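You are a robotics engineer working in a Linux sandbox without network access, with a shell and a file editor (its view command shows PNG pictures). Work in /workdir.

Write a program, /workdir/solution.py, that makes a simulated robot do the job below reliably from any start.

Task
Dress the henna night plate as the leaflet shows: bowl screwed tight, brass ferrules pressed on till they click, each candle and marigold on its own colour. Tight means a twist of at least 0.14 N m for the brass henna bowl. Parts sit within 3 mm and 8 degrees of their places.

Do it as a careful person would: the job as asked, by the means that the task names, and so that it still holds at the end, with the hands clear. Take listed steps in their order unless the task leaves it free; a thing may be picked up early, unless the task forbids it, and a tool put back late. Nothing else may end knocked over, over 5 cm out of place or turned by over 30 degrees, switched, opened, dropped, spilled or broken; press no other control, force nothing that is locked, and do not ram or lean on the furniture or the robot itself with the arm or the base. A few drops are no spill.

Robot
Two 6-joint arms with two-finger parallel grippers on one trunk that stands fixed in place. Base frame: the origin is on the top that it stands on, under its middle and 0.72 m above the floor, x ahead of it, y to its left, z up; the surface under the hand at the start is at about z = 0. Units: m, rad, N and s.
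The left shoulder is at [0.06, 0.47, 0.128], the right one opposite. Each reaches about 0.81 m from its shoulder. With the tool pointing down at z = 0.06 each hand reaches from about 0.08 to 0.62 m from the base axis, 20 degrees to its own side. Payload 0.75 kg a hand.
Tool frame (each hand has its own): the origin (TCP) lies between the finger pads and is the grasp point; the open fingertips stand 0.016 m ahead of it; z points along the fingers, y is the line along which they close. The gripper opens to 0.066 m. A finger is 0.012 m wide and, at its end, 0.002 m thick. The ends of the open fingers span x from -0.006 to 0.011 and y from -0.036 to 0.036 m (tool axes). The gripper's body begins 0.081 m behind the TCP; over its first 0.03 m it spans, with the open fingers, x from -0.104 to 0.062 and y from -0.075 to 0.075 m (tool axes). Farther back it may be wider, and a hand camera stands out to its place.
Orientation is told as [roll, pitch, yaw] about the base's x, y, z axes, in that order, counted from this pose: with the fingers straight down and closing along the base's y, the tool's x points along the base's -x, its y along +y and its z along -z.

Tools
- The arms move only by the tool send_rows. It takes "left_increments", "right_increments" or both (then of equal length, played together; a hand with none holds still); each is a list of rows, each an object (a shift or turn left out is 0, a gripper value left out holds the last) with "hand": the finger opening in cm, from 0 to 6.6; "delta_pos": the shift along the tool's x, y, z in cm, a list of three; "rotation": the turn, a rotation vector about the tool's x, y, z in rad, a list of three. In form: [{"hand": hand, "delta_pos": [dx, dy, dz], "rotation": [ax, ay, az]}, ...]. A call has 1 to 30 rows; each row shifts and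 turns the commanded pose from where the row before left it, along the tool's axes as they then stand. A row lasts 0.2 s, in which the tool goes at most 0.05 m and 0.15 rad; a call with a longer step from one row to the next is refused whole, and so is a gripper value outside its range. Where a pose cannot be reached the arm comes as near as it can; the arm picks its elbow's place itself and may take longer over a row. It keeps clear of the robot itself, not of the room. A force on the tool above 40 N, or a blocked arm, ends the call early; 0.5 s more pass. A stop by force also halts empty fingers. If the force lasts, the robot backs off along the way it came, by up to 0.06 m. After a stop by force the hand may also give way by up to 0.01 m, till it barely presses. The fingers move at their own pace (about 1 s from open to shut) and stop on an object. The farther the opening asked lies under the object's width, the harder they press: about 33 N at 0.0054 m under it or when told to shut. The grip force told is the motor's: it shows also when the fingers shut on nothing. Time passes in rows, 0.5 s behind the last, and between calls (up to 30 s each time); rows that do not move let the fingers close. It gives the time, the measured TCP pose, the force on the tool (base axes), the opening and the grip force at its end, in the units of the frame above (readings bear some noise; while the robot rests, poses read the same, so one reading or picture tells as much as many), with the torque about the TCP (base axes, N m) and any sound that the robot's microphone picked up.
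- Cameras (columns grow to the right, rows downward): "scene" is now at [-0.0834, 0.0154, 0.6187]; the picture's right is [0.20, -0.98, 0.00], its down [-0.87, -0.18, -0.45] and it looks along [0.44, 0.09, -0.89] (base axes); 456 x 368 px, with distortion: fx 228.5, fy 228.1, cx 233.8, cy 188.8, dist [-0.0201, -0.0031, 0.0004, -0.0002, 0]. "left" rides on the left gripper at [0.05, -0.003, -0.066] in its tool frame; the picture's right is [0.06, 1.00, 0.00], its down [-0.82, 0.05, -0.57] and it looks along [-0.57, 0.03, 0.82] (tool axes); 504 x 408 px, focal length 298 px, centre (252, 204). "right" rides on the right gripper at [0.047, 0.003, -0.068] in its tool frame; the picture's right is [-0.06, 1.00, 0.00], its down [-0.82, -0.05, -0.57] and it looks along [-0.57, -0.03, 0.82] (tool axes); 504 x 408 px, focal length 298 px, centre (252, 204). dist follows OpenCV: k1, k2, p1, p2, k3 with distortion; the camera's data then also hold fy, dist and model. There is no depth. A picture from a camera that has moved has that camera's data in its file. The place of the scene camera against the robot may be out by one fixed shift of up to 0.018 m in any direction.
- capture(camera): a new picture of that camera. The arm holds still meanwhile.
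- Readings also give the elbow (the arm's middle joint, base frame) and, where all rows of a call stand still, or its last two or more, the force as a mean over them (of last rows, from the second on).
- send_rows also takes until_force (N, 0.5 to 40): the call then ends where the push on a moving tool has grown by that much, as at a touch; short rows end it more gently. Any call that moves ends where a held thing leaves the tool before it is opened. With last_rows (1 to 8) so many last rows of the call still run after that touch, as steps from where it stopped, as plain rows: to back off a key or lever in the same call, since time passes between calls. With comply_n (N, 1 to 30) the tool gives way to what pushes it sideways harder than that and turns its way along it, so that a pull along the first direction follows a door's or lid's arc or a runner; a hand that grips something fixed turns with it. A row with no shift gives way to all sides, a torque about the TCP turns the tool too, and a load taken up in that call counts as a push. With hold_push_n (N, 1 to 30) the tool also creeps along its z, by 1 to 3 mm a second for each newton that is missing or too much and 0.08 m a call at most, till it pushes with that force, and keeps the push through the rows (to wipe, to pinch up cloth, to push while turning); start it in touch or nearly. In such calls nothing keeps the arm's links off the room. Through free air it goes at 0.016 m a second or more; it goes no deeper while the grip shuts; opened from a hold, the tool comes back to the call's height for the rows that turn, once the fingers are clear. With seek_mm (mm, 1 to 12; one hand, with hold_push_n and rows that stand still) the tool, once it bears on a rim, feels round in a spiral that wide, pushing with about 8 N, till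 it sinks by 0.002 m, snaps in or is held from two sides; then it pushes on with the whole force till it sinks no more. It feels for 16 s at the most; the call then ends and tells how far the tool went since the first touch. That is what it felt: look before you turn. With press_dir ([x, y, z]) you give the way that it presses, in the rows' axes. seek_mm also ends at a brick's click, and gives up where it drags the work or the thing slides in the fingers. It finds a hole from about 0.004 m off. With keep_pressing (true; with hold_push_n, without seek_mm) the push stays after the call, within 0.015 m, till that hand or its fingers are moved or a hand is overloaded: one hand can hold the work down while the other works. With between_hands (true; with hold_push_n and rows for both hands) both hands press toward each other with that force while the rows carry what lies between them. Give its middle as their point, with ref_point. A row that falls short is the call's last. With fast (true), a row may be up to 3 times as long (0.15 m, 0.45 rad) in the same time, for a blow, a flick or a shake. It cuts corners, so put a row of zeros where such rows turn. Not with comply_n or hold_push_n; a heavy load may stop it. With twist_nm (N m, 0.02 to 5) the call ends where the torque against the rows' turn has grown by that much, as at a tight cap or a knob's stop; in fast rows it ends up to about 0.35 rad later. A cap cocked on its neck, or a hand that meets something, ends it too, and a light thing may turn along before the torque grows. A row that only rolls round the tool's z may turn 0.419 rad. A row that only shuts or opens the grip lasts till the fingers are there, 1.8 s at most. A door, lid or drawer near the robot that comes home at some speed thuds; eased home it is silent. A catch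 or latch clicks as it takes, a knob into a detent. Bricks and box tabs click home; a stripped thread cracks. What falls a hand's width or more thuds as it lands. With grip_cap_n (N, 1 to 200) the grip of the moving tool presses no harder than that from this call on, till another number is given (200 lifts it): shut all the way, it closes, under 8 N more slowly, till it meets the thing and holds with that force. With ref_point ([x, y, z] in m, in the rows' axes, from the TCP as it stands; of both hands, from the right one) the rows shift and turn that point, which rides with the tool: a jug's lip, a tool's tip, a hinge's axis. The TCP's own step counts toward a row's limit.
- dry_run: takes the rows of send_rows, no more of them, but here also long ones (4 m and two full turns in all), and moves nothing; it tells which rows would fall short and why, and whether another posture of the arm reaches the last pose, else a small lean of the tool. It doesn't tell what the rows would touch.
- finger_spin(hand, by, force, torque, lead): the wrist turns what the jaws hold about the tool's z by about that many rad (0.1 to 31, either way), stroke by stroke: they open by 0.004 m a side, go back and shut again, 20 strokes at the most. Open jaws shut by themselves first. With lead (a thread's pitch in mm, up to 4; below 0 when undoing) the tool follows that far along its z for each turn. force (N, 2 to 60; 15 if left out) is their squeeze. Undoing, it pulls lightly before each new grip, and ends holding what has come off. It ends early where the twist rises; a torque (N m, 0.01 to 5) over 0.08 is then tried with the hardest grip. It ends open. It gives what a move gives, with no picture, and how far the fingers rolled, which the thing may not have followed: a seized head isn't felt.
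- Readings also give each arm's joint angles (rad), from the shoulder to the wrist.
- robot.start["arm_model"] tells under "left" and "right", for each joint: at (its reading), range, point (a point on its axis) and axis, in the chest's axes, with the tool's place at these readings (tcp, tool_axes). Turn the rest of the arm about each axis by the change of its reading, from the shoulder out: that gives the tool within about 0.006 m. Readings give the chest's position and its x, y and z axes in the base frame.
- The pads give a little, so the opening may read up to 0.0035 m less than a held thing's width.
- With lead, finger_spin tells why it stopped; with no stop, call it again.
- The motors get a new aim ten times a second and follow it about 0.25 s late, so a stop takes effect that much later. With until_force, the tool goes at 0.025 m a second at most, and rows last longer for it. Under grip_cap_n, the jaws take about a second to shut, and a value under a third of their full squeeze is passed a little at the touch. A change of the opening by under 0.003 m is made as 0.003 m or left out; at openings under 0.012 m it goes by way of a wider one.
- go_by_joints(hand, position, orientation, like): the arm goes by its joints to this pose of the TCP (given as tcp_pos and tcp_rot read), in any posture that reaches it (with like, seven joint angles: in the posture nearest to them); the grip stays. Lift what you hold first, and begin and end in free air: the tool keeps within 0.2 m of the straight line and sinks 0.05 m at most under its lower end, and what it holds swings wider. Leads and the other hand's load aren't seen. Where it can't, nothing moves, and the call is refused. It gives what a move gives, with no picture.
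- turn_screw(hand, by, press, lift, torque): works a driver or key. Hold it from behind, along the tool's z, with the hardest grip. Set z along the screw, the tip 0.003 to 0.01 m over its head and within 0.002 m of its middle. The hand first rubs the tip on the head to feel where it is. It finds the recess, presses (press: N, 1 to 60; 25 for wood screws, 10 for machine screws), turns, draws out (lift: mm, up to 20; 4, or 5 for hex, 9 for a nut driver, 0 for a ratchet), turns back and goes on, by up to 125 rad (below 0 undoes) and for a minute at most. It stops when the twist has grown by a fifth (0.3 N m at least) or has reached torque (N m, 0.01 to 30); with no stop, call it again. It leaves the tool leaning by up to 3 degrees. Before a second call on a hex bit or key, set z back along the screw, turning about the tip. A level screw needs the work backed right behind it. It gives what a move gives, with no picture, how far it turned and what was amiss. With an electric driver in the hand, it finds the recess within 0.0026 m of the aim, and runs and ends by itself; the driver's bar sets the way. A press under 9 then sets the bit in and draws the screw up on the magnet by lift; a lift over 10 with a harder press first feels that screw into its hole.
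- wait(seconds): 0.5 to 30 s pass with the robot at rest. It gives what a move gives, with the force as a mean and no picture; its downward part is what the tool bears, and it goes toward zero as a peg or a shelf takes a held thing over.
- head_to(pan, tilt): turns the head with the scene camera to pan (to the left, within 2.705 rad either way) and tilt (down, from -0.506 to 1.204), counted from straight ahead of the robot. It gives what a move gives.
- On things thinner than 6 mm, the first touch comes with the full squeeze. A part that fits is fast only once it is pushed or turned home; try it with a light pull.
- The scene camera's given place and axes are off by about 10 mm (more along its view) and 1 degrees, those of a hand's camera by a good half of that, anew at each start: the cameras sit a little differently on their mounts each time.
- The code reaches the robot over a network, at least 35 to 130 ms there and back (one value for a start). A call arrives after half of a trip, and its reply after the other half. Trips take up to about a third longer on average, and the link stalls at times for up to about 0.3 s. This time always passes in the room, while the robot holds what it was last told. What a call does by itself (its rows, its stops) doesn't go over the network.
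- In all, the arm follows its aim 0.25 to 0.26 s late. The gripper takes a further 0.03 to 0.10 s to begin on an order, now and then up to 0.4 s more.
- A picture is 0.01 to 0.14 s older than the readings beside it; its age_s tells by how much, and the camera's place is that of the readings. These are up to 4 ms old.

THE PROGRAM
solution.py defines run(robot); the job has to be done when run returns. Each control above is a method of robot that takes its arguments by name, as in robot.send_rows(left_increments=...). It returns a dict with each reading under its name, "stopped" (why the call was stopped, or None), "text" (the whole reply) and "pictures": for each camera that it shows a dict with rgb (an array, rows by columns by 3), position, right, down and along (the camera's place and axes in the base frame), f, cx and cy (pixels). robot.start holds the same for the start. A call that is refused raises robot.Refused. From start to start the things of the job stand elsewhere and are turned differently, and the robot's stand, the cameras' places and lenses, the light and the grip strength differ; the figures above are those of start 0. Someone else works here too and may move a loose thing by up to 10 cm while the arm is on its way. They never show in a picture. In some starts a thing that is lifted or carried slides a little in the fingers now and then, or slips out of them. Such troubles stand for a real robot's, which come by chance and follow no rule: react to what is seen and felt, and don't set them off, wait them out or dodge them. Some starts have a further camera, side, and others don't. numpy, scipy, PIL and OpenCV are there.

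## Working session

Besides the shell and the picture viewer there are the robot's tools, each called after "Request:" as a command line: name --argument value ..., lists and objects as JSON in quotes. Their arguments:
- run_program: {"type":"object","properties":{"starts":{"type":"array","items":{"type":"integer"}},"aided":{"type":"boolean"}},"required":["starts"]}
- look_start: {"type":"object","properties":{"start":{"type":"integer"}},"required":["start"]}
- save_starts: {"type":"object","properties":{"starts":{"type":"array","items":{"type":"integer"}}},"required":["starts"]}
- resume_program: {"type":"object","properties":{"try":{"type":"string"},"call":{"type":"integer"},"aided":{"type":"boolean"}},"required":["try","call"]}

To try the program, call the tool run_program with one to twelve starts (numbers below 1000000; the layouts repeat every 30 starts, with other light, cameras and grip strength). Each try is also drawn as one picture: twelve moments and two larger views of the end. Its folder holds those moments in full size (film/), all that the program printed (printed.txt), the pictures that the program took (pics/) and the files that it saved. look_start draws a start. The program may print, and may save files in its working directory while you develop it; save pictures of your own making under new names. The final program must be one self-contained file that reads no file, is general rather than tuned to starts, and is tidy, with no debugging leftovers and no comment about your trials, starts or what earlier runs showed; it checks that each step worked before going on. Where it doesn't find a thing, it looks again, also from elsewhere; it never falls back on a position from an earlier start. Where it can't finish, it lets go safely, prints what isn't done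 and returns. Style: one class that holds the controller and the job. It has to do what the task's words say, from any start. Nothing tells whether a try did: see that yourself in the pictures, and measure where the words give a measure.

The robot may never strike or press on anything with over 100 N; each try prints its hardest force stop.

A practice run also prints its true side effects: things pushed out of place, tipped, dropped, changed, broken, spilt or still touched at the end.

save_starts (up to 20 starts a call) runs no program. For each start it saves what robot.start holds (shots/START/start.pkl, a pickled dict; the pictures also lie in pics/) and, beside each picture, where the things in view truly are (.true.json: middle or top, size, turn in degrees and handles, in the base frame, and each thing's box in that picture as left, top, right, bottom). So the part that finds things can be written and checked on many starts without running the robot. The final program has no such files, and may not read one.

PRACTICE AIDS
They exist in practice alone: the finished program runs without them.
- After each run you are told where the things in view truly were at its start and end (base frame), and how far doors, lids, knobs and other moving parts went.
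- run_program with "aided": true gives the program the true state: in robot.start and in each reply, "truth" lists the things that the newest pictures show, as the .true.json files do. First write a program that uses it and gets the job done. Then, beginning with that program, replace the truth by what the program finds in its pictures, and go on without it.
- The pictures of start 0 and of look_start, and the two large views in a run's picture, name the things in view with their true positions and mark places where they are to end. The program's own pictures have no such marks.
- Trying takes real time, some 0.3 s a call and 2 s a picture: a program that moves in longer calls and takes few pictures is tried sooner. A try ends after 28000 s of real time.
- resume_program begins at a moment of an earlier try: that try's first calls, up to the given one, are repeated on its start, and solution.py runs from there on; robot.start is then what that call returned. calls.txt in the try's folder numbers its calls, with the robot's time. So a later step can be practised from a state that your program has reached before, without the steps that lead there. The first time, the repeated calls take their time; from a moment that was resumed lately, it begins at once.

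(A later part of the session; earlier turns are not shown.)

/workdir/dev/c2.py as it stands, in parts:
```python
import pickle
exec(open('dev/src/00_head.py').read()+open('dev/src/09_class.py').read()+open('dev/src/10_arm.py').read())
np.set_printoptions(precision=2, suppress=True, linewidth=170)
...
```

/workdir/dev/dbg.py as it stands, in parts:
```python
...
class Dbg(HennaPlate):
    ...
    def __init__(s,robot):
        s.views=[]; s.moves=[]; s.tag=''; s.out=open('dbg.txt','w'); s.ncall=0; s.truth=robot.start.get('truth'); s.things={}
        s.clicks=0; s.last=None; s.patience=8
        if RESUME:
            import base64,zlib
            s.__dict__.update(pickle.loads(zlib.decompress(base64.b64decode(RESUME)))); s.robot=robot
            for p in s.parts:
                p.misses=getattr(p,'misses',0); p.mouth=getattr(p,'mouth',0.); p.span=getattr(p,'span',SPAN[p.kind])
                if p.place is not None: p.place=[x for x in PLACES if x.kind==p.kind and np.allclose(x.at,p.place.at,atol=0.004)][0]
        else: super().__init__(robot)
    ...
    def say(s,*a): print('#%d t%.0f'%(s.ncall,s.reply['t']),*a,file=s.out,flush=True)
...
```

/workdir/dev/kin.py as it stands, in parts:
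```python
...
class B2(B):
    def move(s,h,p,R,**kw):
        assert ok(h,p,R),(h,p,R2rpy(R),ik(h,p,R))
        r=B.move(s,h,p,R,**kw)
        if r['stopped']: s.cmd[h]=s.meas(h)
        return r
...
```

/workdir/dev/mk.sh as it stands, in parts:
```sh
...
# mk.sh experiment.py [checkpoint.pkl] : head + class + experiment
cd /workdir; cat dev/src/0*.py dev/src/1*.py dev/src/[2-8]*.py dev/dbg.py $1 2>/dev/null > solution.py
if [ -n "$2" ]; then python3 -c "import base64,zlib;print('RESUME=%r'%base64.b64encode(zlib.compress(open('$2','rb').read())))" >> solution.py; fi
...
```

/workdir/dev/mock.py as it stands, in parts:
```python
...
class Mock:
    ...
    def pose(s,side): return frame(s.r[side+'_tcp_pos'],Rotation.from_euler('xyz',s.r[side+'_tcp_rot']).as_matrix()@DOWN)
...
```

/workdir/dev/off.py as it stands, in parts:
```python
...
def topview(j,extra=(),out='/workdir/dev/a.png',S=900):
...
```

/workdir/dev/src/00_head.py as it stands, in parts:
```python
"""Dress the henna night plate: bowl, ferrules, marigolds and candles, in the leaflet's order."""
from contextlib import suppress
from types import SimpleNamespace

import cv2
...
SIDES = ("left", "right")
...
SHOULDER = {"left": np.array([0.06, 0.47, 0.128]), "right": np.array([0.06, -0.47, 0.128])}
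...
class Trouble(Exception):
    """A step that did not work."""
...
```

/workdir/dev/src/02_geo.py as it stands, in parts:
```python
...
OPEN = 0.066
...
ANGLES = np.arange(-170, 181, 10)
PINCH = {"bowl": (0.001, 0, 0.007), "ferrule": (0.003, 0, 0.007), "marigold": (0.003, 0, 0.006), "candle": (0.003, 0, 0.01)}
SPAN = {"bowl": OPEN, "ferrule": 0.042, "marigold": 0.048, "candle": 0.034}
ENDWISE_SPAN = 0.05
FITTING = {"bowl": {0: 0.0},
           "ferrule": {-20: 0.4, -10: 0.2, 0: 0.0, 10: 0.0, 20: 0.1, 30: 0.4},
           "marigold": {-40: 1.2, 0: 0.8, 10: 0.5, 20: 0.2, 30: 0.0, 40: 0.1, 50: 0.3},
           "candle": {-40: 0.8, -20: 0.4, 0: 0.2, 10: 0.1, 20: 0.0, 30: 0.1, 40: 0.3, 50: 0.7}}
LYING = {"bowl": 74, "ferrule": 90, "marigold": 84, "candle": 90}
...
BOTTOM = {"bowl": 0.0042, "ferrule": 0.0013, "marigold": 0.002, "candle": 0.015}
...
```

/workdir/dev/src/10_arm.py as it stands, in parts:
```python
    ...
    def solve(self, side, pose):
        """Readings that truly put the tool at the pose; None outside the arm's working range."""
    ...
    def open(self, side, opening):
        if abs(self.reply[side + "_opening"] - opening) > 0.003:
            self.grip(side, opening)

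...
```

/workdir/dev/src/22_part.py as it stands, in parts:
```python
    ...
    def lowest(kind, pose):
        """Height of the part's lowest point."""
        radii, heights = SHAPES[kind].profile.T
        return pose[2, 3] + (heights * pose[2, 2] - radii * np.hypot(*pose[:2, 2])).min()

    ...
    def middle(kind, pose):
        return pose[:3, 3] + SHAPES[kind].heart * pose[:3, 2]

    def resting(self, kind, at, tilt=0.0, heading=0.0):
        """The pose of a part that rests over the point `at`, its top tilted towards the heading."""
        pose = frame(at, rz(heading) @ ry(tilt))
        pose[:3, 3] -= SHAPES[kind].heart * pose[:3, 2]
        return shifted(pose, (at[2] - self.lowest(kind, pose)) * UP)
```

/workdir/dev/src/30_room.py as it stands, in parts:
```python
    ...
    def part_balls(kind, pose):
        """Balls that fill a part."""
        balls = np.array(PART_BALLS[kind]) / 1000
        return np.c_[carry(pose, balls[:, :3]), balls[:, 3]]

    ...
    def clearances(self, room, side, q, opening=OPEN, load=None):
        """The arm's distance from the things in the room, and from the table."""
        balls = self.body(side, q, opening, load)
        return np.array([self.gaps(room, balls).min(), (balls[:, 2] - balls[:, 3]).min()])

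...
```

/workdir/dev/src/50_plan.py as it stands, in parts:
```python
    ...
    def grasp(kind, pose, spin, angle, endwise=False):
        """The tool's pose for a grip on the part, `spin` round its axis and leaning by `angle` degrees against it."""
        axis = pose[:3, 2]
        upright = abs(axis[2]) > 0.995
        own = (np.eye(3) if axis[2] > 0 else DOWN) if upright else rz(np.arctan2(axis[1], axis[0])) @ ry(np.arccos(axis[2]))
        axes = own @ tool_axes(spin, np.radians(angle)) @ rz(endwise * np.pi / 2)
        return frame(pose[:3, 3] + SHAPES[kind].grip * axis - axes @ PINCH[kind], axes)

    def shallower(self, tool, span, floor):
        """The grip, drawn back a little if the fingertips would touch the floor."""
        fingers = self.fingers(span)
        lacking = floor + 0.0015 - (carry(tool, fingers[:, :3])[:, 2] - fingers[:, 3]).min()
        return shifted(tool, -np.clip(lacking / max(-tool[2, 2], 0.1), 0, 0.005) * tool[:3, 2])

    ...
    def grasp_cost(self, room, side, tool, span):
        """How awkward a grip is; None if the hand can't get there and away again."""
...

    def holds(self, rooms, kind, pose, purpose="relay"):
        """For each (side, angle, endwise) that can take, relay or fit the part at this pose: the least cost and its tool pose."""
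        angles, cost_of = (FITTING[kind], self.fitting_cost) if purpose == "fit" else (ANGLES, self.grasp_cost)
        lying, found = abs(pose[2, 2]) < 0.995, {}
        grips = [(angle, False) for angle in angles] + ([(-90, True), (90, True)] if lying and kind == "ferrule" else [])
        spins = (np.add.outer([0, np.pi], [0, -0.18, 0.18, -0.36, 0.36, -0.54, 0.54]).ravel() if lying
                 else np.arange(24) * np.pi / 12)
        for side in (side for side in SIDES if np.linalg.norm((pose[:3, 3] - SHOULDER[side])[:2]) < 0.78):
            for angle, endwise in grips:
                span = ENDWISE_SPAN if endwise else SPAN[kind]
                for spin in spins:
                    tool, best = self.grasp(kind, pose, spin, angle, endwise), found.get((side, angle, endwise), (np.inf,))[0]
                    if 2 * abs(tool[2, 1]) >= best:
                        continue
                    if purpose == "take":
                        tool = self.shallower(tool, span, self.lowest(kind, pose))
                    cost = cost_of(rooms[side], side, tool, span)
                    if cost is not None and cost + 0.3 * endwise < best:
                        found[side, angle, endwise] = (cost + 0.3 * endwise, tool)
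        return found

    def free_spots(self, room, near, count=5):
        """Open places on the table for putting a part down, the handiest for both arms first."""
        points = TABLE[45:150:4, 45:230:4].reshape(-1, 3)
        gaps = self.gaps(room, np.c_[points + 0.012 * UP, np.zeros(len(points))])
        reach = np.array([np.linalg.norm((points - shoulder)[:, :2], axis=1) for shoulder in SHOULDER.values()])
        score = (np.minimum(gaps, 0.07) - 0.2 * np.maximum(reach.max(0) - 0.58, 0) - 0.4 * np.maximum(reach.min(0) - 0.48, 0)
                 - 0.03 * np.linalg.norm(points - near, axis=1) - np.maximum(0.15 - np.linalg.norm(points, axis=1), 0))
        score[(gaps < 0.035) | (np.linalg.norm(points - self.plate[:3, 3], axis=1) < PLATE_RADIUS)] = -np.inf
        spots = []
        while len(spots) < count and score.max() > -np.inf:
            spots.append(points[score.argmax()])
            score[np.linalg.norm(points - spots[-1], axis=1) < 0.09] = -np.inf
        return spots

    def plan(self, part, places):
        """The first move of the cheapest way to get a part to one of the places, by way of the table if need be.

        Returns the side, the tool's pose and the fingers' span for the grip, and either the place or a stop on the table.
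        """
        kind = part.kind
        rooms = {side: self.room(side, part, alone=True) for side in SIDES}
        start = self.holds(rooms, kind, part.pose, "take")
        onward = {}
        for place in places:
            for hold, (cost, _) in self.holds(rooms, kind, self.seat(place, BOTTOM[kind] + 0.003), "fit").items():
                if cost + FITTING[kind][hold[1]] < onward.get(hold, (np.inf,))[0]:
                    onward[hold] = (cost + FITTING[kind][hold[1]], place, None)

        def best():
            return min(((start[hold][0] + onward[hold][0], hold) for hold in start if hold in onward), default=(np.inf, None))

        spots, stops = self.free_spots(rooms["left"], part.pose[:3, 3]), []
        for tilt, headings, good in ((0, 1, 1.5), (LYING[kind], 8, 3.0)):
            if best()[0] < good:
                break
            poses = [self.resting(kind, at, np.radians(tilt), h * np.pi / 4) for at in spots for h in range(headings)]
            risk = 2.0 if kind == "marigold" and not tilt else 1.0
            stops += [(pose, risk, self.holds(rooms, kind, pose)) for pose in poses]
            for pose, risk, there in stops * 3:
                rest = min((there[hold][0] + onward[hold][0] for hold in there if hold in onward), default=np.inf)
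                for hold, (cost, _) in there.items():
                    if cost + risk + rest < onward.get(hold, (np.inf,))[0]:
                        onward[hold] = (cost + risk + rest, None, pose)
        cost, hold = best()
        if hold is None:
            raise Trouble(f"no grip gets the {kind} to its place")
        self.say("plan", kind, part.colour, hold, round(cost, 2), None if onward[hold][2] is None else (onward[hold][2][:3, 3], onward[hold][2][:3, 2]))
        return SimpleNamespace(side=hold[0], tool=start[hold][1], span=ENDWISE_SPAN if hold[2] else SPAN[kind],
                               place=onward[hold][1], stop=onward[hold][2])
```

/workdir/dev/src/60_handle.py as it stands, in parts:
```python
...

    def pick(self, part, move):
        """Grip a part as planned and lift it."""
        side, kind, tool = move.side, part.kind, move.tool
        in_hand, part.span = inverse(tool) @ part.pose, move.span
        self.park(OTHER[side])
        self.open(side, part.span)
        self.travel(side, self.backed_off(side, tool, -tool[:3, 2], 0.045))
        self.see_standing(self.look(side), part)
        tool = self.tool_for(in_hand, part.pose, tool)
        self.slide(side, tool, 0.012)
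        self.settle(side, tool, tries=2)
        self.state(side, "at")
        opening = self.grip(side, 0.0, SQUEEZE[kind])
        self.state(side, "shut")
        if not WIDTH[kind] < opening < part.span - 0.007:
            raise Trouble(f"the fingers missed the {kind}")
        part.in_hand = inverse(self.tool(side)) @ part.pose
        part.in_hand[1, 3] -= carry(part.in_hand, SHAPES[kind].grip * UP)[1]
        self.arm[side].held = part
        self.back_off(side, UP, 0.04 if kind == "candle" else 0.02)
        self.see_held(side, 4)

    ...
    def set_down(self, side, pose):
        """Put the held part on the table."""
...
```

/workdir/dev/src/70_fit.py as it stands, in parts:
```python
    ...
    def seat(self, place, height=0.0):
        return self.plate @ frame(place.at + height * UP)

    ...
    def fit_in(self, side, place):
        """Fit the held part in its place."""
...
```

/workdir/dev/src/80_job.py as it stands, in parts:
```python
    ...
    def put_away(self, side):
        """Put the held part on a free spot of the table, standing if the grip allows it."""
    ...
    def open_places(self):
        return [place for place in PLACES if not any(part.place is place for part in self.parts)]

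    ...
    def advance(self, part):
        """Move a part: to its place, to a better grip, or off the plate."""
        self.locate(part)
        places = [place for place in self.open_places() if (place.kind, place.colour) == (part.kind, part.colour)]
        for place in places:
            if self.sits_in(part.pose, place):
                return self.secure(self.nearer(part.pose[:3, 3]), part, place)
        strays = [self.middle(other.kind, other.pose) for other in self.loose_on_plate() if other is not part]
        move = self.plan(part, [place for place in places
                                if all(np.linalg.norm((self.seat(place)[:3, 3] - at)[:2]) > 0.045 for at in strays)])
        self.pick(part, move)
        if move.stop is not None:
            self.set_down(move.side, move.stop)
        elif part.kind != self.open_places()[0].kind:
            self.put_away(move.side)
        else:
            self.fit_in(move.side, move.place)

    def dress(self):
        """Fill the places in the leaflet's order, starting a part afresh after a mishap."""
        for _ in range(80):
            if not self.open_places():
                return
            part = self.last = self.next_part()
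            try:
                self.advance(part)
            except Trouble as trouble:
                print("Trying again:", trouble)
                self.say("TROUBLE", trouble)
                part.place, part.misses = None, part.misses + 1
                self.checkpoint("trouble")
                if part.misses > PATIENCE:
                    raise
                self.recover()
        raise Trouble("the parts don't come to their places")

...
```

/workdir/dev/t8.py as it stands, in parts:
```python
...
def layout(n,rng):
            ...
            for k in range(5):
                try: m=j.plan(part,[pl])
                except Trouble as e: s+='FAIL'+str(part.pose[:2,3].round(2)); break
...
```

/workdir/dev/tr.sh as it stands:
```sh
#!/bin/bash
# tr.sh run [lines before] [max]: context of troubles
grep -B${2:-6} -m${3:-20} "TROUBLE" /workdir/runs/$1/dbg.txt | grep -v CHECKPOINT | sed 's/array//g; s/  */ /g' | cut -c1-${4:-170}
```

```bash
cd /workdir && cat > dev/t21.py <<'EOF'
import sys; a=sys.argv; sys.argv=a[:1]; __name__='x'
exec(open('/workdir/dev/t8.py').read())
j=layout(26,np.random.default_rng(0)); part=min(j.parts,key=lambda p:np.linalg.norm(j.middle(p.kind,p.pose)[:2]-[0.48,-0.3])); kind=part.kind
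print(j.middle(kind,part.pose),part.pose[:3,2],j.blocks,[j.middle(p.kind,p.pose).round(3) for p in j.parts if np.linalg.norm(p.pose[:3,3]-part.pose[:3,3])<0.12])
room=j.room('right',part,alone=True); best=[]
for angle,e in [(a,False) for a in ANGLES]+[(90,True),(-90,True)]:
  for span in (0.034+0.008*e,0.042+0.008*e):
    for spin in np.arange(72)*np.pi/36:
        tool=j.shallower(j.grasp(kind,part.pose,spin,angle,e),span,0); lean,cant=np.arccos(-tool[2,2]),abs(tool[2,1])
        q=j.solve('right',tool)
        if lean>1.2 or cant>0.7 or q is None: continue
        g=j.clearances(room,'right',q,span); best.append((min(g),angle,e,span,round(spin,2),round(lean,2),round(cant,2),q.round(2),g,j.grasp_cost(room,'right',tool,span)))
for b in sorted(best,key=lambda b:-b[0])[:10]: print(*b[1:])
topview(j,[(j.part_balls(kind,part.pose),(255,0,0))],S=700)
EOF
python3 dev/t21.py
```

```text
[ 0.461  -0.297   0.0141] [-0.8909  0.4539 -0.0175] [array([ 0.415, -0.225,  0.   ]), array([0.265, 0.275, 0.   ])] [array([ 0.445, -0.195,  0.04 ]), array([ 0.385, -0.255,  0.04 ]), array([ 0.445, -0.255,  0.04 ]), array([ 0.461, -0.297,  0.014])]
90 True 0.042 5.76 0.52 0.02 [ 0.24  0.29  2.03  0.74  0.58 -1.45] [0.0018 0.0039] 0.6051775127881919
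90 True 0.042 5.67 0.61 0.02 [ 0.2   0.29  2.08  0.95  0.57 -1.67] [0.0017 0.0039] 0.6566514072444362
90 True 0.042 5.59 0.7 0.02 [ 0.17  0.29  2.12  1.17  0.59 -1.9 ] [0.0014 0.0039] 0.7247346659648366
90 True 0.042 5.85 0.44 0.02 [ 0.27  0.3   1.98  0.54  0.62 -1.24] [0.0014 0.004 ] 0.6011938660238058
-100 False 0.034 2.62 0.54 0.5 [0.16 0.36 1.91 0.73 0.83 0.09] [0.0016 0.0013] 2.171244845146581
90 True 0.042 5.5 0.79 0.02 [ 0.14  0.31  2.15  1.36  0.63 -2.11] [0.0012 0.004 ] 0.7958360605072528
-130 False 0.034 2.71 0.79 0.42 [0.1  0.7  1.43 0.66 1.5  0.19] [0.0011 0.0015] 1.6614064842041423
90 True 0.042 5.41 0.87 0.02 [ 0.1   0.33  2.18  1.52  0.69 -2.29] [0.001  0.0041] 0.867190825761477
-110 False 0.034 2.62 0.61 0.5 [0.12 0.46 1.77 0.72 1.05 0.08] [0.0022 0.001 ] 2.142408945513781
90 True 0.042 5.93 0.35 0.02 [ 0.3   0.31  1.93  0.38  0.68 -1.07] [0.001  0.0042] None
```

```bash
cd /workdir && python3 - <<'EOF'
def sub(p,a,b,cnt=1):
    s=open(p).read(); assert a in s,(p,a); open(p,'w').write(s.replace(a,b,cnt))
def between(p,a,b,new):
    s=open(p).read(); i=s.index(a); k=s.index(b,i) if b else len(s); open(p,'w').write(s[:i]+new+s[k:])
between('dev/src/02_geo.py','SPAN = {"bowl"','FITTING','SPANS = {"bowl": (OPEN,), "ferrule": (0.042, 0.034), "marigold": (0.048, 0.04), "candle": (0.034, 0.026)}\n')
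sub('dev/src/00_head.py','from contextlib import suppress\n','from contextlib import suppress\nfrom itertools import product\n')
p='dev/src/50_plan.py'
between(p,'    def holds','    def free_spots','''    def holds(self, rooms, kind, pose, purpose="relay"):
        """The grips that can take, relay or fit the part at this pose: the cheapest for each (side, angle, endwise).

        To take a part out of a tight corner, the fingers may open less and reach less deep.
        """
        angles, cost_of = (FITTING[kind], self.fitting_cost) if purpose == "fit" else (ANGLES, self.grasp_cost)
        lying, found = abs(pose[2, 2]) < 0.995, {}
        grips = [(angle, False) for angle in angles] + ([(-90, True), (90, True)] if lying and kind == "ferrule" else [])
        spins = (np.add.outer([0, np.pi], [0, -0.18, 0.18, -0.36, 0.36, -0.54, 0.54]).ravel() if lying
                 else np.arange(24) * np.pi / 12)
        sides = [side for side in SIDES if np.linalg.norm((pose[:3, 3] - SHOULDER[side])[:2]) < 0.78]
        spans = enumerate(SPANS[kind] if purpose == "take" else SPANS[kind][:1])
        for (tight, span), side, (angle, endwise), spin in product(spans, sides, grips, spins):
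            hold, tool = (side, angle, endwise), self.grasp(kind, pose, spin, angle, endwise)
            span, extra, best = span + 0.008 * endwise, 0.5 * tight + 0.3 * endwise, found[hold].cost if hold in found else np.inf
            if extra + 2 * abs(tool[2, 1]) < best and tool[2, 2] < -0.4:
                tool = self.shallower(tool, span, self.lowest(kind, pose)) if purpose == "take" else tool
                cost = cost_of(rooms[side], side, tool, span)
                if cost is not None and cost + extra < best:
                    found[hold] = SimpleNamespace(cost=cost + extra, side=side, tool=tool, span=span)
        return found

''')
between(p,'    def plan',None,'''    def plan(self, part, places):
        """The first move of the cheapest way to get a part to one of the places, by way of the table if need be.

        Returns the grip, and either the place or a stop on the table.
        """
        kind = part.kind
        rooms = {side: self.room(side, part, alone=True) for side in SIDES}
        start, onward = self.holds(rooms, kind, part.pose, "take"), {}

        def offer(hold, cost, place=None, stop=None):
            if cost < (onward[hold].cost if hold in onward else np.inf):
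                onward[hold] = SimpleNamespace(cost=cost, place=place, stop=stop)

        def cheapest(grips):
            return min(((grips[hold].cost + onward[hold].cost, hold) for hold in grips if hold in onward), default=(np.inf, None))

        for place in places:
            for hold, grip in self.holds(rooms, kind, self.seat(place, BOTTOM[kind] + 0.003), "fit").items():
                offer(hold, grip.cost + FITTING[kind][hold[1]], place=place)
        spots, stops = self.free_spots(rooms["left"], part.pose[:3, 3]), []
        for tilt, headings, good in ((0, 1, 1.5), (LYING[kind], 8, 3.0)):
            if cheapest(start)[0] < good:
                break
            poses = [self.resting(kind, at, np.radians(tilt), h * np.pi / 4) for at in spots for h in range(headings)]
            stops += [(pose, 2.0 if kind == "marigold" and not tilt else 1.0, self.holds(rooms, kind, pose)) for pose in poses]
            for pose, risk, grips in stops * 3:
                rest = cheapest(grips)[0]
                for hold, grip in grips.items():
                    offer(hold, grip.cost + risk + rest, stop=pose)
        hold = cheapest(start)[1]
        if hold is None:
            raise Trouble(f"no grip gets the {kind} to its place")
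        self.say("plan", kind, part.colour, hold, round(cheapest(start)[0], 2), None if onward[hold].stop is None else (onward[hold].stop[:3, 3], onward[hold].stop[:3, 2]))
        return start[hold], onward[hold].place, onward[hold].stop
''')
h='dev/src/60_handle.py'
sub(h,'def pick(self, part, move)','def pick(self, part, grip)')
sub(h,'move.side, part.kind, move.tool','grip.side, part.kind, grip.tool'); sub(h,'move.span','grip.span'); sub(h,'part.span - 0.007','part.span - 0.004')
j='dev/src/80_job.py'
between(j,'        move = self.plan(','    def dress','''        places = [place for place in places if all(np.linalg.norm((self.seat(place)[:3, 3] - at)[:2]) > 0.045 for at in strays)]
        grip, place, stop = self.plan(part, places)
        self.pick(part, grip)
        if stop is not None:
            self.set_down(grip.side, stop)
        elif part.kind != self.open_places()[0].kind:
            self.put_away(grip.side)
        else:
            self.fit_in(grip.side, place)

''')
sub('dev/dbg.py','SPAN[p.kind]','SPANS[p.kind][0]')
sub('dev/t8.py',"try: m=j.plan(part,[pl])","try: m,_,stop=j.plan(part,[pl]); m.stop=stop")
EOF
grep -n "SPAN\b" dev/src/*; OMP_NUM_THREADS=1 python3 dev/t8.py 26 0 7; dev/mk.sh dev/full.py
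```

```text
26 F:r90e(4.5)_r50^l20 44s
0 F:r90e(3.6)_l-40^l20 42s
7 F:r110(3.4)_l-40^r20 28s
```

Request:
run_program --starts '[0,2,5,6,7,9]' --aided true

```text
start 0: the program ran to its end; ended at 1551 s after 974 calls; force stops 0; side effects: none; picture: runs/029_start0/film.png
truly, at the start (base frame, m): henna night plate middle [0.331, 0.043, 0.011], turned -94.0 degrees; candle middle [0.385, -0.195, 0.039], turned 180.0 degrees; plastic marigold middle [0.036, 0.092, 0.018], turned -154.0 degrees; candle middle [0.445, -0.195, 0.039], turned 180.0 degrees; plastic marigold middle [0.361, 0.214, 0.018], turned 175.0 degrees; candle middle [0.385, -0.255, 0.039], turned 180.0 degrees; plastic marigold middle [0.185, 0.327, 0.018], turned 64.0 degrees; candle middle [0.445, -0.255, 0.039], turned 180.0 degrees; plastic marigold middle [0.281, 0.379, 0.018], turned 12.0 degrees; brass henna bowl middle [0.435, 0.299, 0.025], turned 15.0 degrees; candle ferrule middle [0.139, -0.102, 0.013], turned -135.0 degrees; candle ferrule middle [0.576, -0.224, 0.013], turned 172.0 degrees; candle ferrule middle [0.314, -0.164, 0.013], turned -8.0 degrees; candle ferrule middle [0.045, -0.084, 0.013], turned 168.0 degrees; leaflet middle [0.613, 0.029, 0.133], turned -91.0 degrees; lac bangle middle [0.32, -0.445, 0.006], turned -90.0 degrees
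truly, at the end (base frame, m): henna night plate middle [0.329, 0.042, 0.011], turned -95.0 degrees; candle middle [0.384, -0.024, 0.058], turned -165.0 degrees; plastic marigold middle [0.321, -0.046, 0.024], turned 102.0 degrees; candle middle [0.263, -0.014, 0.058], turned -149.0 degrees; plastic marigold middle [0.416, 0.034, 0.024], turned 50.0 degrees; candle middle [0.273, 0.108, 0.058], turned -134.0 degrees; plastic marigold middle [0.336, 0.13, 0.024], turned 156.0 degrees; candle middle [0.394, 0.098, 0.058], turned -111.0 degrees; plastic marigold middle [0.241, 0.049, 0.024], turned -7.0 degrees; brass henna bowl middle [0.329, 0.042, 0.029], turned -15.0 degrees; candle ferrule middle [0.384, -0.024, 0.021], turned 22.0 degrees; candle ferrule middle [0.273, 0.108, 0.021], turned 30.0 degrees; candle ferrule middle [0.263, -0.013, 0.021], turned 134.0 degrees; candle ferrule middle [0.394, 0.098, 0.021], turned -124.0 degrees; lac bangle middle [0.32, -0.445, 0.006], turned -90.0 degrees; lac bangle middle [0.225, -0.445, 0.006], turned -90.0 degrees
Trying again: the pose is out of the arm's reach
Trying again: the ferrule doesn't click
The plate is dressed.

start 2: the program ran to its end; ended at 1267 s after 833 calls; force stops 0; side effects: none; picture: runs/029_start2/film.png
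truly, at the start (base frame, m): henna night plate middle [0.221, 0.092, 0.011], turned -1.0 degrees; candle middle [0.385, -0.095, 0.039], turned 180.0 degrees; plastic marigold middle [0.249, 0.06, 0.022], turned -100.0 degrees; candle middle [0.445, -0.095, 0.039], turned 180.0 degrees; plastic marigold middle [0.397, 0.233, 0.018], turned 35.0 degrees; candle middle [0.385, -0.155, 0.039], turned 180.0 degrees; plastic marigold middle [0.395, 0.091, 0.018], turned -30.0 degrees; candle middle [0.445, -0.155, 0.039], turned 180.0 degrees; plastic marigold middle [0.124, 0.271, 0.018], turned 121.0 degrees; brass henna bowl middle [0.352, 0.431, 0.025], turned 41.0 degrees; candle ferrule middle [0.221, -0.253, 0.013], turned 91.0 degrees; candle ferrule middle [0.312, -0.26, 0.013], turned 17.0 degrees; candle ferrule middle [0.4, -0.221, 0.013], turned 96.0 degrees; candle ferrule middle [0.122, -0.17, 0.013], turned -58.0 degrees; leaflet middle [0.589, 0.205, 0.133], turned -89.0 degrees; lac bangle middle [0.32, -0.345, 0.006], turned -90.0 degrees
truly, at the end (base frame, m): henna night plate middle [0.222, 0.089, 0.011], turned -2.0 degrees; candle middle [0.284, 0.148, 0.058], turned 163.0 degrees; plastic marigold middle [0.309, 0.087, 0.024], turned -175.0 degrees; candle middle [0.28, 0.027, 0.058], turned -147.0 degrees; plastic marigold middle [0.219, 0.002, 0.024], turned 87.0 degrees; candle middle [0.159, 0.03, 0.058], turned -146.0 degrees; plastic marigold middle [0.133, 0.092, 0.024], turned -22.0 degrees; candle middle [0.163, 0.152, 0.058], turned -121.0 degrees; plastic marigold middle [0.224, 0.177, 0.024], turned 9.0 degrees; brass henna bowl middle [0.222, 0.089, 0.029], turned -3.0 degrees; candle ferrule middle [0.163, 0.152, 0.021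], turned 54.0 degrees; candle ferrule middle [0.159, 0.03, 0.021], turned 144.0 degrees; candle ferrule middle [0.28, 0.027, 0.021], turned -104.0 degrees; candle ferrule middle [0.284, 0.148, 0.021], turned 118.0 degrees; kara bangle middle [0.32, -0.44, 0.008], turned -90.0 degrees; lac bangle middle [0.225, -0.44, 0.006], turned -90.0 degrees
Trying again: the marigold isn't properly in the hand
The plate is dressed.

start 5: the program ran to its end; ended at 1370 s after 861 calls; force stops 0; side effects: none; picture: runs/029_start5/film.png
truly, at the start (base frame, m): henna night plate middle [0.302, 0.116, 0.011], turned -90.0 degrees; candle middle [0.385, -0.095, 0.039], turned -180.0 degrees; plastic marigold middle [0.378, 0.465, 0.018], turned 170.0 degrees; candle middle [0.445, -0.095, 0.039], turned -180.0 degrees; plastic marigold middle [0.102, 0.209, 0.018], turned -26.0 degrees; candle middle [0.385, -0.155, 0.039], turned -180.0 degrees; plastic marigold middle [0.468, 0.356, 0.018], turned -39.0 degrees; candle middle [0.445, -0.155, 0.039], turned -180.0 degrees; plastic marigold middle [0.403, 0.306, 0.018], turned 67.0 degrees; brass henna bowl middle [0.292, 0.523, 0.025], turned -99.0 degrees; candle ferrule middle [0.197, -0.206, 0.013], turned 84.0 degrees; candle ferrule middle [0.472, -0.003, 0.013], turned -52.0 degrees; candle ferrule middle [0.12, -0.198, 0.013], turned -168.0 degrees; candle ferrule middle [0.339, -0.13, 0.013], turned 35.0 degrees; pearl bangle middle [0.415, -0.535, 0.006], turned -90.0 degrees; kara bangle middle [0.32, -0.44, 0.008], turned -90.0 degrees
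truly, at the end (base frame, m): henna night plate middle [0.307, 0.126, 0.011], turned -92.0 degrees; candle middle [0.249, 0.189, 0.058], turned 167.0 degrees; plastic marigold middle [0.304, 0.038, 0.024], turned -87.0 degrees; candle middle [0.244, 0.068, 0.058], turned -140.0 degrees; plastic marigold middle [0.395, 0.122, 0.024], turned -148.0 degrees; candle middle [0.366, 0.063, 0.058], turned -170.0 degrees; plastic marigold middle [0.311, 0.214, 0.024], turned -65.0 degrees; candle middle [0.371, 0.184, 0.058], turned -92.0 degrees; plastic marigold middle [0.22, 0.129, 0.024], turned 42.0 degrees; brass henna bowl middle [0.307, 0.126, 0.029], turned -177.0 degrees; candle ferrule middle [0.366, 0.063, 0.021], turned -164.0 degrees; candle ferrule middle [0.249, 0.189, 0.021], turned 171.0 degrees; candle ferrule middle [0.244, 0.068, 0.021], turned -86.0 degrees; candle ferrule middle [0.371, 0.184, 0.021], turned -116.0 degrees; kara bangle middle [0.32, -0.44, 0.008], turned -90.0 degrees; lac bangle middle [0.225, -0.44, 0.006], turned -90.0 degrees
Trying again: the ferrule isn't where it was
Trying again: the marigold isn't properly in the hand
The plate is dressed.

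start 6: the program ran to its end; ended at 1091 s after 731 calls; force stops 0; side effects: none; picture: runs/029_start6/film.png
truly, at the start (base frame, m): henna night plate middle [0.324, 0.023, 0.011], turned -85.0 degrees; candle middle [0.385, -0.195, 0.039], turned 180.0 degrees; plastic marigold middle [0.402, 0.331, 0.018], turned -147.0 degrees; candle middle [0.445, -0.195, 0.039], turned 180.0 degrees; plastic marigold middle [0.086, 0.21, 0.018], turned -6.0 degrees; candle middle [0.385, -0.255, 0.039], turned 180.0 degrees; plastic marigold middle [0.189, 0.254, 0.016], turned -139.0 degrees; candle middle [0.445, -0.255, 0.039], turned 180.0 degrees; plastic marigold middle [0.32, 0.388, 0.018], turned -81.0 degrees; brass henna bowl middle [0.42, 0.215, 0.025], turned 57.0 degrees; candle ferrule middle [0.109, 0.134, 0.013], turned -103.0 degrees; candle ferrule middle [0.287, -0.26, 0.013], turned 158.0 degrees; candle ferrule middle [0.129, -0.046, 0.013], turned -122.0 degrees; candle ferrule middle [0.333, -0.327, 0.013], turned 94.0 degrees; leaflet middle [0.622, 0.002, 0.133], turned -87.0 degrees; lac bangle middle [0.32, -0.445, 0.006], turned -90.0 degrees
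truly, at the end (base frame, m): henna night plate middle [0.322, 0.024, 0.011], turned -86.0 degrees; candle middle [0.257, 0.08, 0.058], turned -156.0 degrees; plastic marigold middle [0.316, 0.111, 0.024], turned -163.0 degrees; candle middle [0.266, -0.041, 0.058], turned -150.0 degrees; plastic marigold middle [0.41, 0.031, 0.024], turned -1.0 degrees; candle middle [0.388, -0.032, 0.058], turned -159.0 degrees; plastic marigold middle [0.329, -0.064, 0.024], turned -100.0 degrees; candle middle [0.378, 0.089, 0.058], turned -96.0 degrees; plastic marigold middle [0.235, 0.017, 0.024], turned -20.0 degrees; brass henna bowl middle [0.322, 0.024, 0.029], turned 33.0 degrees; candle ferrule middle [0.266, -0.041, 0.021], turned 2.0 degrees; candle ferrule middle [0.378, 0.089, 0.021], turned -65.0 degrees; candle ferrule middle [0.257, 0.08, 0.021], turned -155.0 degrees; candle ferrule middle [0.388, -0.032, 0.021], turned -77.0 degrees; lac bangle middle [0.32, -0.445, 0.006], turned -90.0 degrees; lac bangle middle [0.225, -0.445, 0.006], turned -90.0 degrees
The plate is dressed.

start 7: the program ran to its end; ended at 1206 s after 786 calls; force stops 1, the hardest at 40 N; side effects: none; picture: runs/029_start7/film.png
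truly, at the start (base frame, m): henna night plate middle [0.229, -0.008, 0.011], turned -93.0 degrees; candle middle [0.385, -0.195, 0.039], turned 180.0 degrees; plastic marigold middle [0.442, 0.39, 0.018], turned -15.0 degrees; candle middle [0.445, -0.195, 0.039], turned 180.0 degrees; plastic marigold middle [0.438, -0.014, 0.018], turned -112.0 degrees; candle middle [0.385, -0.255, 0.039], turned 180.0 degrees; plastic marigold middle [0.37, 0.339, 0.018], turned 3.0 degrees; candle middle [0.445, -0.255, 0.039], turned 180.0 degrees; plastic marigold middle [0.212, 0.187, 0.018], turned 83.0 degrees; brass henna bowl middle [0.121, 0.314, 0.025], turned -179.0 degrees; candle ferrule middle [0.44, -0.304, 0.013], turned 44.0 degrees; candle ferrule middle [0.167, -0.271, 0.013], turned -174.0 degrees; candle ferrule middle [0.442, -0.11, 0.013], turned 123.0 degrees; candle ferrule middle [0.295, -0.23, 0.013], turned -34.0 degrees; leaflet middle [0.613, 0.036, 0.133], turned -86.0 degrees; lac bangle middle [0.32, -0.445, 0.006], turned -90.0 degrees
truly, at the end (base frame, m): henna night plate middle [0.223, -0.007, 0.011], turned -92.0 degrees; candle middle [0.281, -0.071, 0.058], turned -168.0 degrees; plastic marigold middle [0.226, 0.08, 0.024], turned -144.0 degrees; candle middle [0.159, -0.066, 0.058], turned -137.0 degrees; plastic marigold middle [0.31, -0.012, 0.024], turned 20.0 degrees; candle middle [0.164, 0.056, 0.058], turned 168.0 degrees; plastic marigold middle [0.219, -0.095, 0.024], turned -53.0 degrees; candle middle [0.286, 0.051, 0.058], turned -69.0 degrees; plastic marigold middle [0.134, -0.004, 0.024], turned 160.0 degrees; brass henna bowl middle [0.223, -0.007, 0.029], turned -166.0 degrees; candle ferrule middle [0.281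, -0.071, 0.021], turned -104.0 degrees; candle ferrule middle [0.286, 0.051, 0.021], turned 146.0 degrees; candle ferrule middle [0.165, 0.056, 0.021], turned 43.0 degrees; candle ferrule middle [0.159, -0.066, 0.021], turned 156.0 degrees; lac bangle middle [0.32, -0.445, 0.006], turned -90.0 degrees; lac bangle middle [0.225, -0.445, 0.006], turned -90.0 degrees
The plate is dressed.

start 9: the program ran to its end; ended at 1301 s after 865 calls; force stops 0; side effects: none; picture: runs/029_start9/film.png
truly, at the start (base frame, m): henna night plate middle [0.305, 0.025, 0.011], turned -90.0 degrees; candle middle [0.385, -0.195, 0.039], turned 180.0 degrees; plastic marigold middle [0.458, 0.372, 0.018], turned -93.0 degrees; candle middle [0.445, -0.195, 0.039], turned 180.0 degrees; plastic marigold middle [0.269, 0.38, 0.018], turned 26.0 degrees; candle middle [0.385, -0.255, 0.039], turned 180.0 degrees; plastic marigold middle [0.098, 0.139, 0.018], turned -62.0 degrees; candle middle [0.445, -0.255, 0.039], turned 180.0 degrees; plastic marigold middle [0.296, 0.185, 0.018], turned 126.0 degrees; brass henna bowl middle [0.389, 0.247, 0.025], turned -83.0 degrees; candle ferrule middle [0.302, -0.157, 0.013], turned -75.0 degrees; candle ferrule middle [0.352, -0.36, 0.013], turned 94.0 degrees; candle ferrule middle [0.143, -0.126, 0.013], turned -73.0 degrees; candle ferrule middle [0.157, -0.292, 0.013], turned 13.0 degrees; leaflet middle [0.612, 0.048, 0.133], turned -92.0 degrees; lac bangle middle [0.32, -0.445, 0.006], turned -90.0 degrees
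truly, at the end (base frame, m): henna night plate middle [0.3, 0.029, 0.011], turned -87.0 degrees; candle middle [0.364, -0.028, 0.058], turned -147.0 degrees; plastic marigold middle [0.296, 0.117, 0.024], turned -129.0 degrees; candle middle [0.242, -0.035, 0.058], turned -143.0 degrees; plastic marigold middle [0.212, 0.025, 0.024], turned 129.0 degrees; candle middle [0.236, 0.087, 0.058], turned -157.0 degrees; plastic marigold middle [0.304, -0.058, 0.024], turned -59.0 degrees; candle middle [0.358, 0.093, 0.058], turned -121.0 degrees; plastic marigold middle [0.388, 0.034, 0.024], turned 97.0 degrees; brass henna bowl middle [0.3, 0.029, 0.029], turned -98.0 degrees; candle ferrule middle [0.364, -0.028, 0.021], turned -95.0 degrees; candle ferrule middle [0.242, -0.035, 0.021], turned 35.0 degrees; candle ferrule middle [0.358, 0.093, 0.021], turned -55.0 degrees; candle ferrule middle [0.236, 0.087, 0.021], turned 95.0 degrees; lac bangle middle [0.32, -0.445, 0.006], turned -90.0 degrees; lac bangle middle [0.225, -0.445, 0.006], turned -90.0 degrees
Trying again: the candle doesn't go into its place
The plate is dressed.
```

```bash
cd /workdir; dev/tr.sh 029_start0 14 2 130; grep -B8 -A3 "force on\|N;" runs/029_start7/dbg.txt | cut -c1-190 | sed 's/  */ /g' | head -30
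```

```text
#241 t430 z2.9 rel [-0.4 2.9 5. ] [1.2 1.1] F [-1.5, 2.9, 10.3] 
#242 t431 z0.8 rel [-1. 2.7 4.9] [1.4 1.2] F [-2.5, 2.8, 11.2] 
#243 t431 held ferrule [1.9 0.4 5.2] [-0.564 0.001 -0.826] q 0.49 op 0.0252
#243 t431 plate [-4.2 1.6 -0.1] moved 4.9 13
#243 t431 sunk rel [0.5 0.6 6.6] [-8.9 -9.2] F [-2.5, 2.8, 11.2] 
#245 t433 over rel [ 0.3 -0.2 17. ] [-0.3 -0.3] F [4.2, -7.5, -3.2] 
#246 t433 held ferrule [1.9 0.3 5.3] [-0.564 0.001 -0.826] q 0.59 op 0.0252
#246 t433 plate [-0.3 1.2 0.1] moved 1.4 9
#248 t435 over rel [ 0.3 -0.2 12.6] [-0.1 -0.2] F [-3.4, 5.9, -0.4] 
#249 t436 z10.3 rel [-0.6 0.7 10.6] [ 0. -0.1] F [0.0, -1.5, 2.1] 
#250 t437 z7.9 rel [-0.4 0.5 9.3] [ 0.2 -0.2] F [-1.6, 1.2, 8.2] 
#251 t438 z5.5 rel [-1.6 -0.5 9.5] [0.4 0. ] F [-2.2, 2.8, 10.0] 
#252 t441 TEXT send_rows ['the left tool went since the first touch: [0.0006, -0.0015, -0.0083]', 'stopped in row 3 (left hand): i
#252 t441 seek rel [-3.2 -0.8 1.2] [1.1 0.4] F [-1.6, -0.3, 3.9] stopped in row 3 (left hand): it sank and bears again, or is
#252 t441 TROUBLE the pose is out of the arm's reach
--
#565 t926 bear 30 r [383.7 -19.3 30. ] roll -0.29 F [4.5, 6.5, 18.8] M [-0.13, 0.2, 0.0] op 0.0 18.5 
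#566 t927 bear 33 r [383.7 -19.3 30. ] roll -0.29 F [-4.4, -7.2, 17.9] M [0.22, -0.03, 0.01] op 0.0 17.9 
#567 t927 bear 36 r [383.7 -19.3 30. ] roll -0.29 F [-4.2, -7.2, 19.6] M [0.18, -0.1, 0.01] op 0.0 18.6 
#568 t928 bear 40 r [383.7 -19.3 30. ] roll -0.29 F [-2.7, -3.4, 23.1] M [0.08, 0.1, -0.03] op 0.0 18.6 
#569 t929 bear 44 r [383.7 -19.3 30. ] roll -0.29 F [0.1, -1.9, 24.0] M [-0.05, 0.02, -0.02] op 0.0 18.5 
#570 t930 bear 47 r [383.8 -19.3 30. ] roll -0.29 F [-6.2, -8.8, 26.0] M [0.22, -0.1, 0.02] op 0.0 18.7 
#571 t931 bear 50 r [383.7 -19.4 30. ] roll -0.29 F [7.3, 8.3, 36.9] M [-0.16, 0.2, 0.0] op 0.0 18.4 
#572 t932 bear 54 r [383.8 -19.4 30. ] roll -0.29 F [2.1, 0.5, 33.3] M [-0.06, 0.12, 0.0] op 0.0 18.6 
#573 t932 bear 58 r [383.8 -19.4 30. ] roll -0.28 F [-4.6, -9.1, 31.4] M [0.2, -0.05, 0.01] op 0.0 18.3 
#574 t933 bear 61 r [383.8 -19.5 30. ] roll -0.29 F [0.8, -1.6, 36.3] M [0.2, -0.06, 0.02] op 0.0 18.6 
#575 t934 bear 64 r [383.5 -19.9 29.9] roll -0.29 F [0.4, -0.5, 37.2] M [0.05, 0.09, 0.01] op 0.0 18.4 
#578 t936 plate [-0.6 0.2 1. ] moved 1.4 24
#580 t938 plate [ 0.6 -0.1 0.1] moved 0.7 34
#580 t938 standing ferrule [-0.1 0.2 -0. ] [-0.0027 0.0038 1. ] q 0.04 col 0.14 low 0.0055
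#580 t938 TROUBLE the ferrule doesn't click
#402 t681 bear 12 l [277.2 43.4 44.2] roll -1.65 F [-0.7, 1.4, 10.0] M [0.17, 0.02, -0.04] op 0.0 22.2 
#403 t682 bear 16 l [277.3 43.3 44.1] roll -1.65 F [0.1, -0.1, 13.4] M [0.2, 0.09, -0.03] op 0.0 23.5 
#404 t683 bear 19 l [277. 43.6 43.4] roll -1.65 F [1.3, -0.1, 16.7] M [0.2, 0.08, 0.01] op 0.0 23.2 
#405 t683 bear 22 l [277. 43.6 43.3] roll -1.64 F [-1.4, 2.4, 20.0] M [-0.1, 0.01, -0.07] op 0.0 22.6 
#406 t684 bear 26 l [276.9 43.5 43.3] roll -1.64 F [1.1, 0.5, 19.7] M [0.12, -0.04, -0.03] op 0.0 22.8 
#407 t685 bear 30 l [276.9 43.5 43.3] roll -1.65 F [2.8, -3.2, 23.1] M [0.13, 0.12, -0.01] op 0.0 23.1 
#408 t686 bear 33 l [276.9 43.5 43.2] roll -1.65 F [-0.1, 1.3, 24.4] M [-0.13, 0.05, 0.0] op 0.0 22.9 
#409 t686 bear 36 l [276.9 43.5 43.2] roll -1.65 F [-0.9, 1.7, 25.5] M [-0.17, -0.01, -0.01] op 0.0 22.7 
#410 t688 TEXT go_by_joints ['heard: snap', 'stopped (left hand): the force on the tool passed its limit at 40 N (the readings are from after the stop); the commanded pose is now the measure
#413 t690 plate [-0.8 0.7 -0.1] moved 1.8 16
#413 t690 CHECKPOINT fitted ferrule
#420 t709 inspect ferrule brass [ 0.4339 -0.1142 0.013 ] -> [ 0.4338 -0.1122 0.0143] [ 0.5302 -0.8478 -0.0055] q 0.30 ([0.442, -0.11, 0.013], 123.0, 91)
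```

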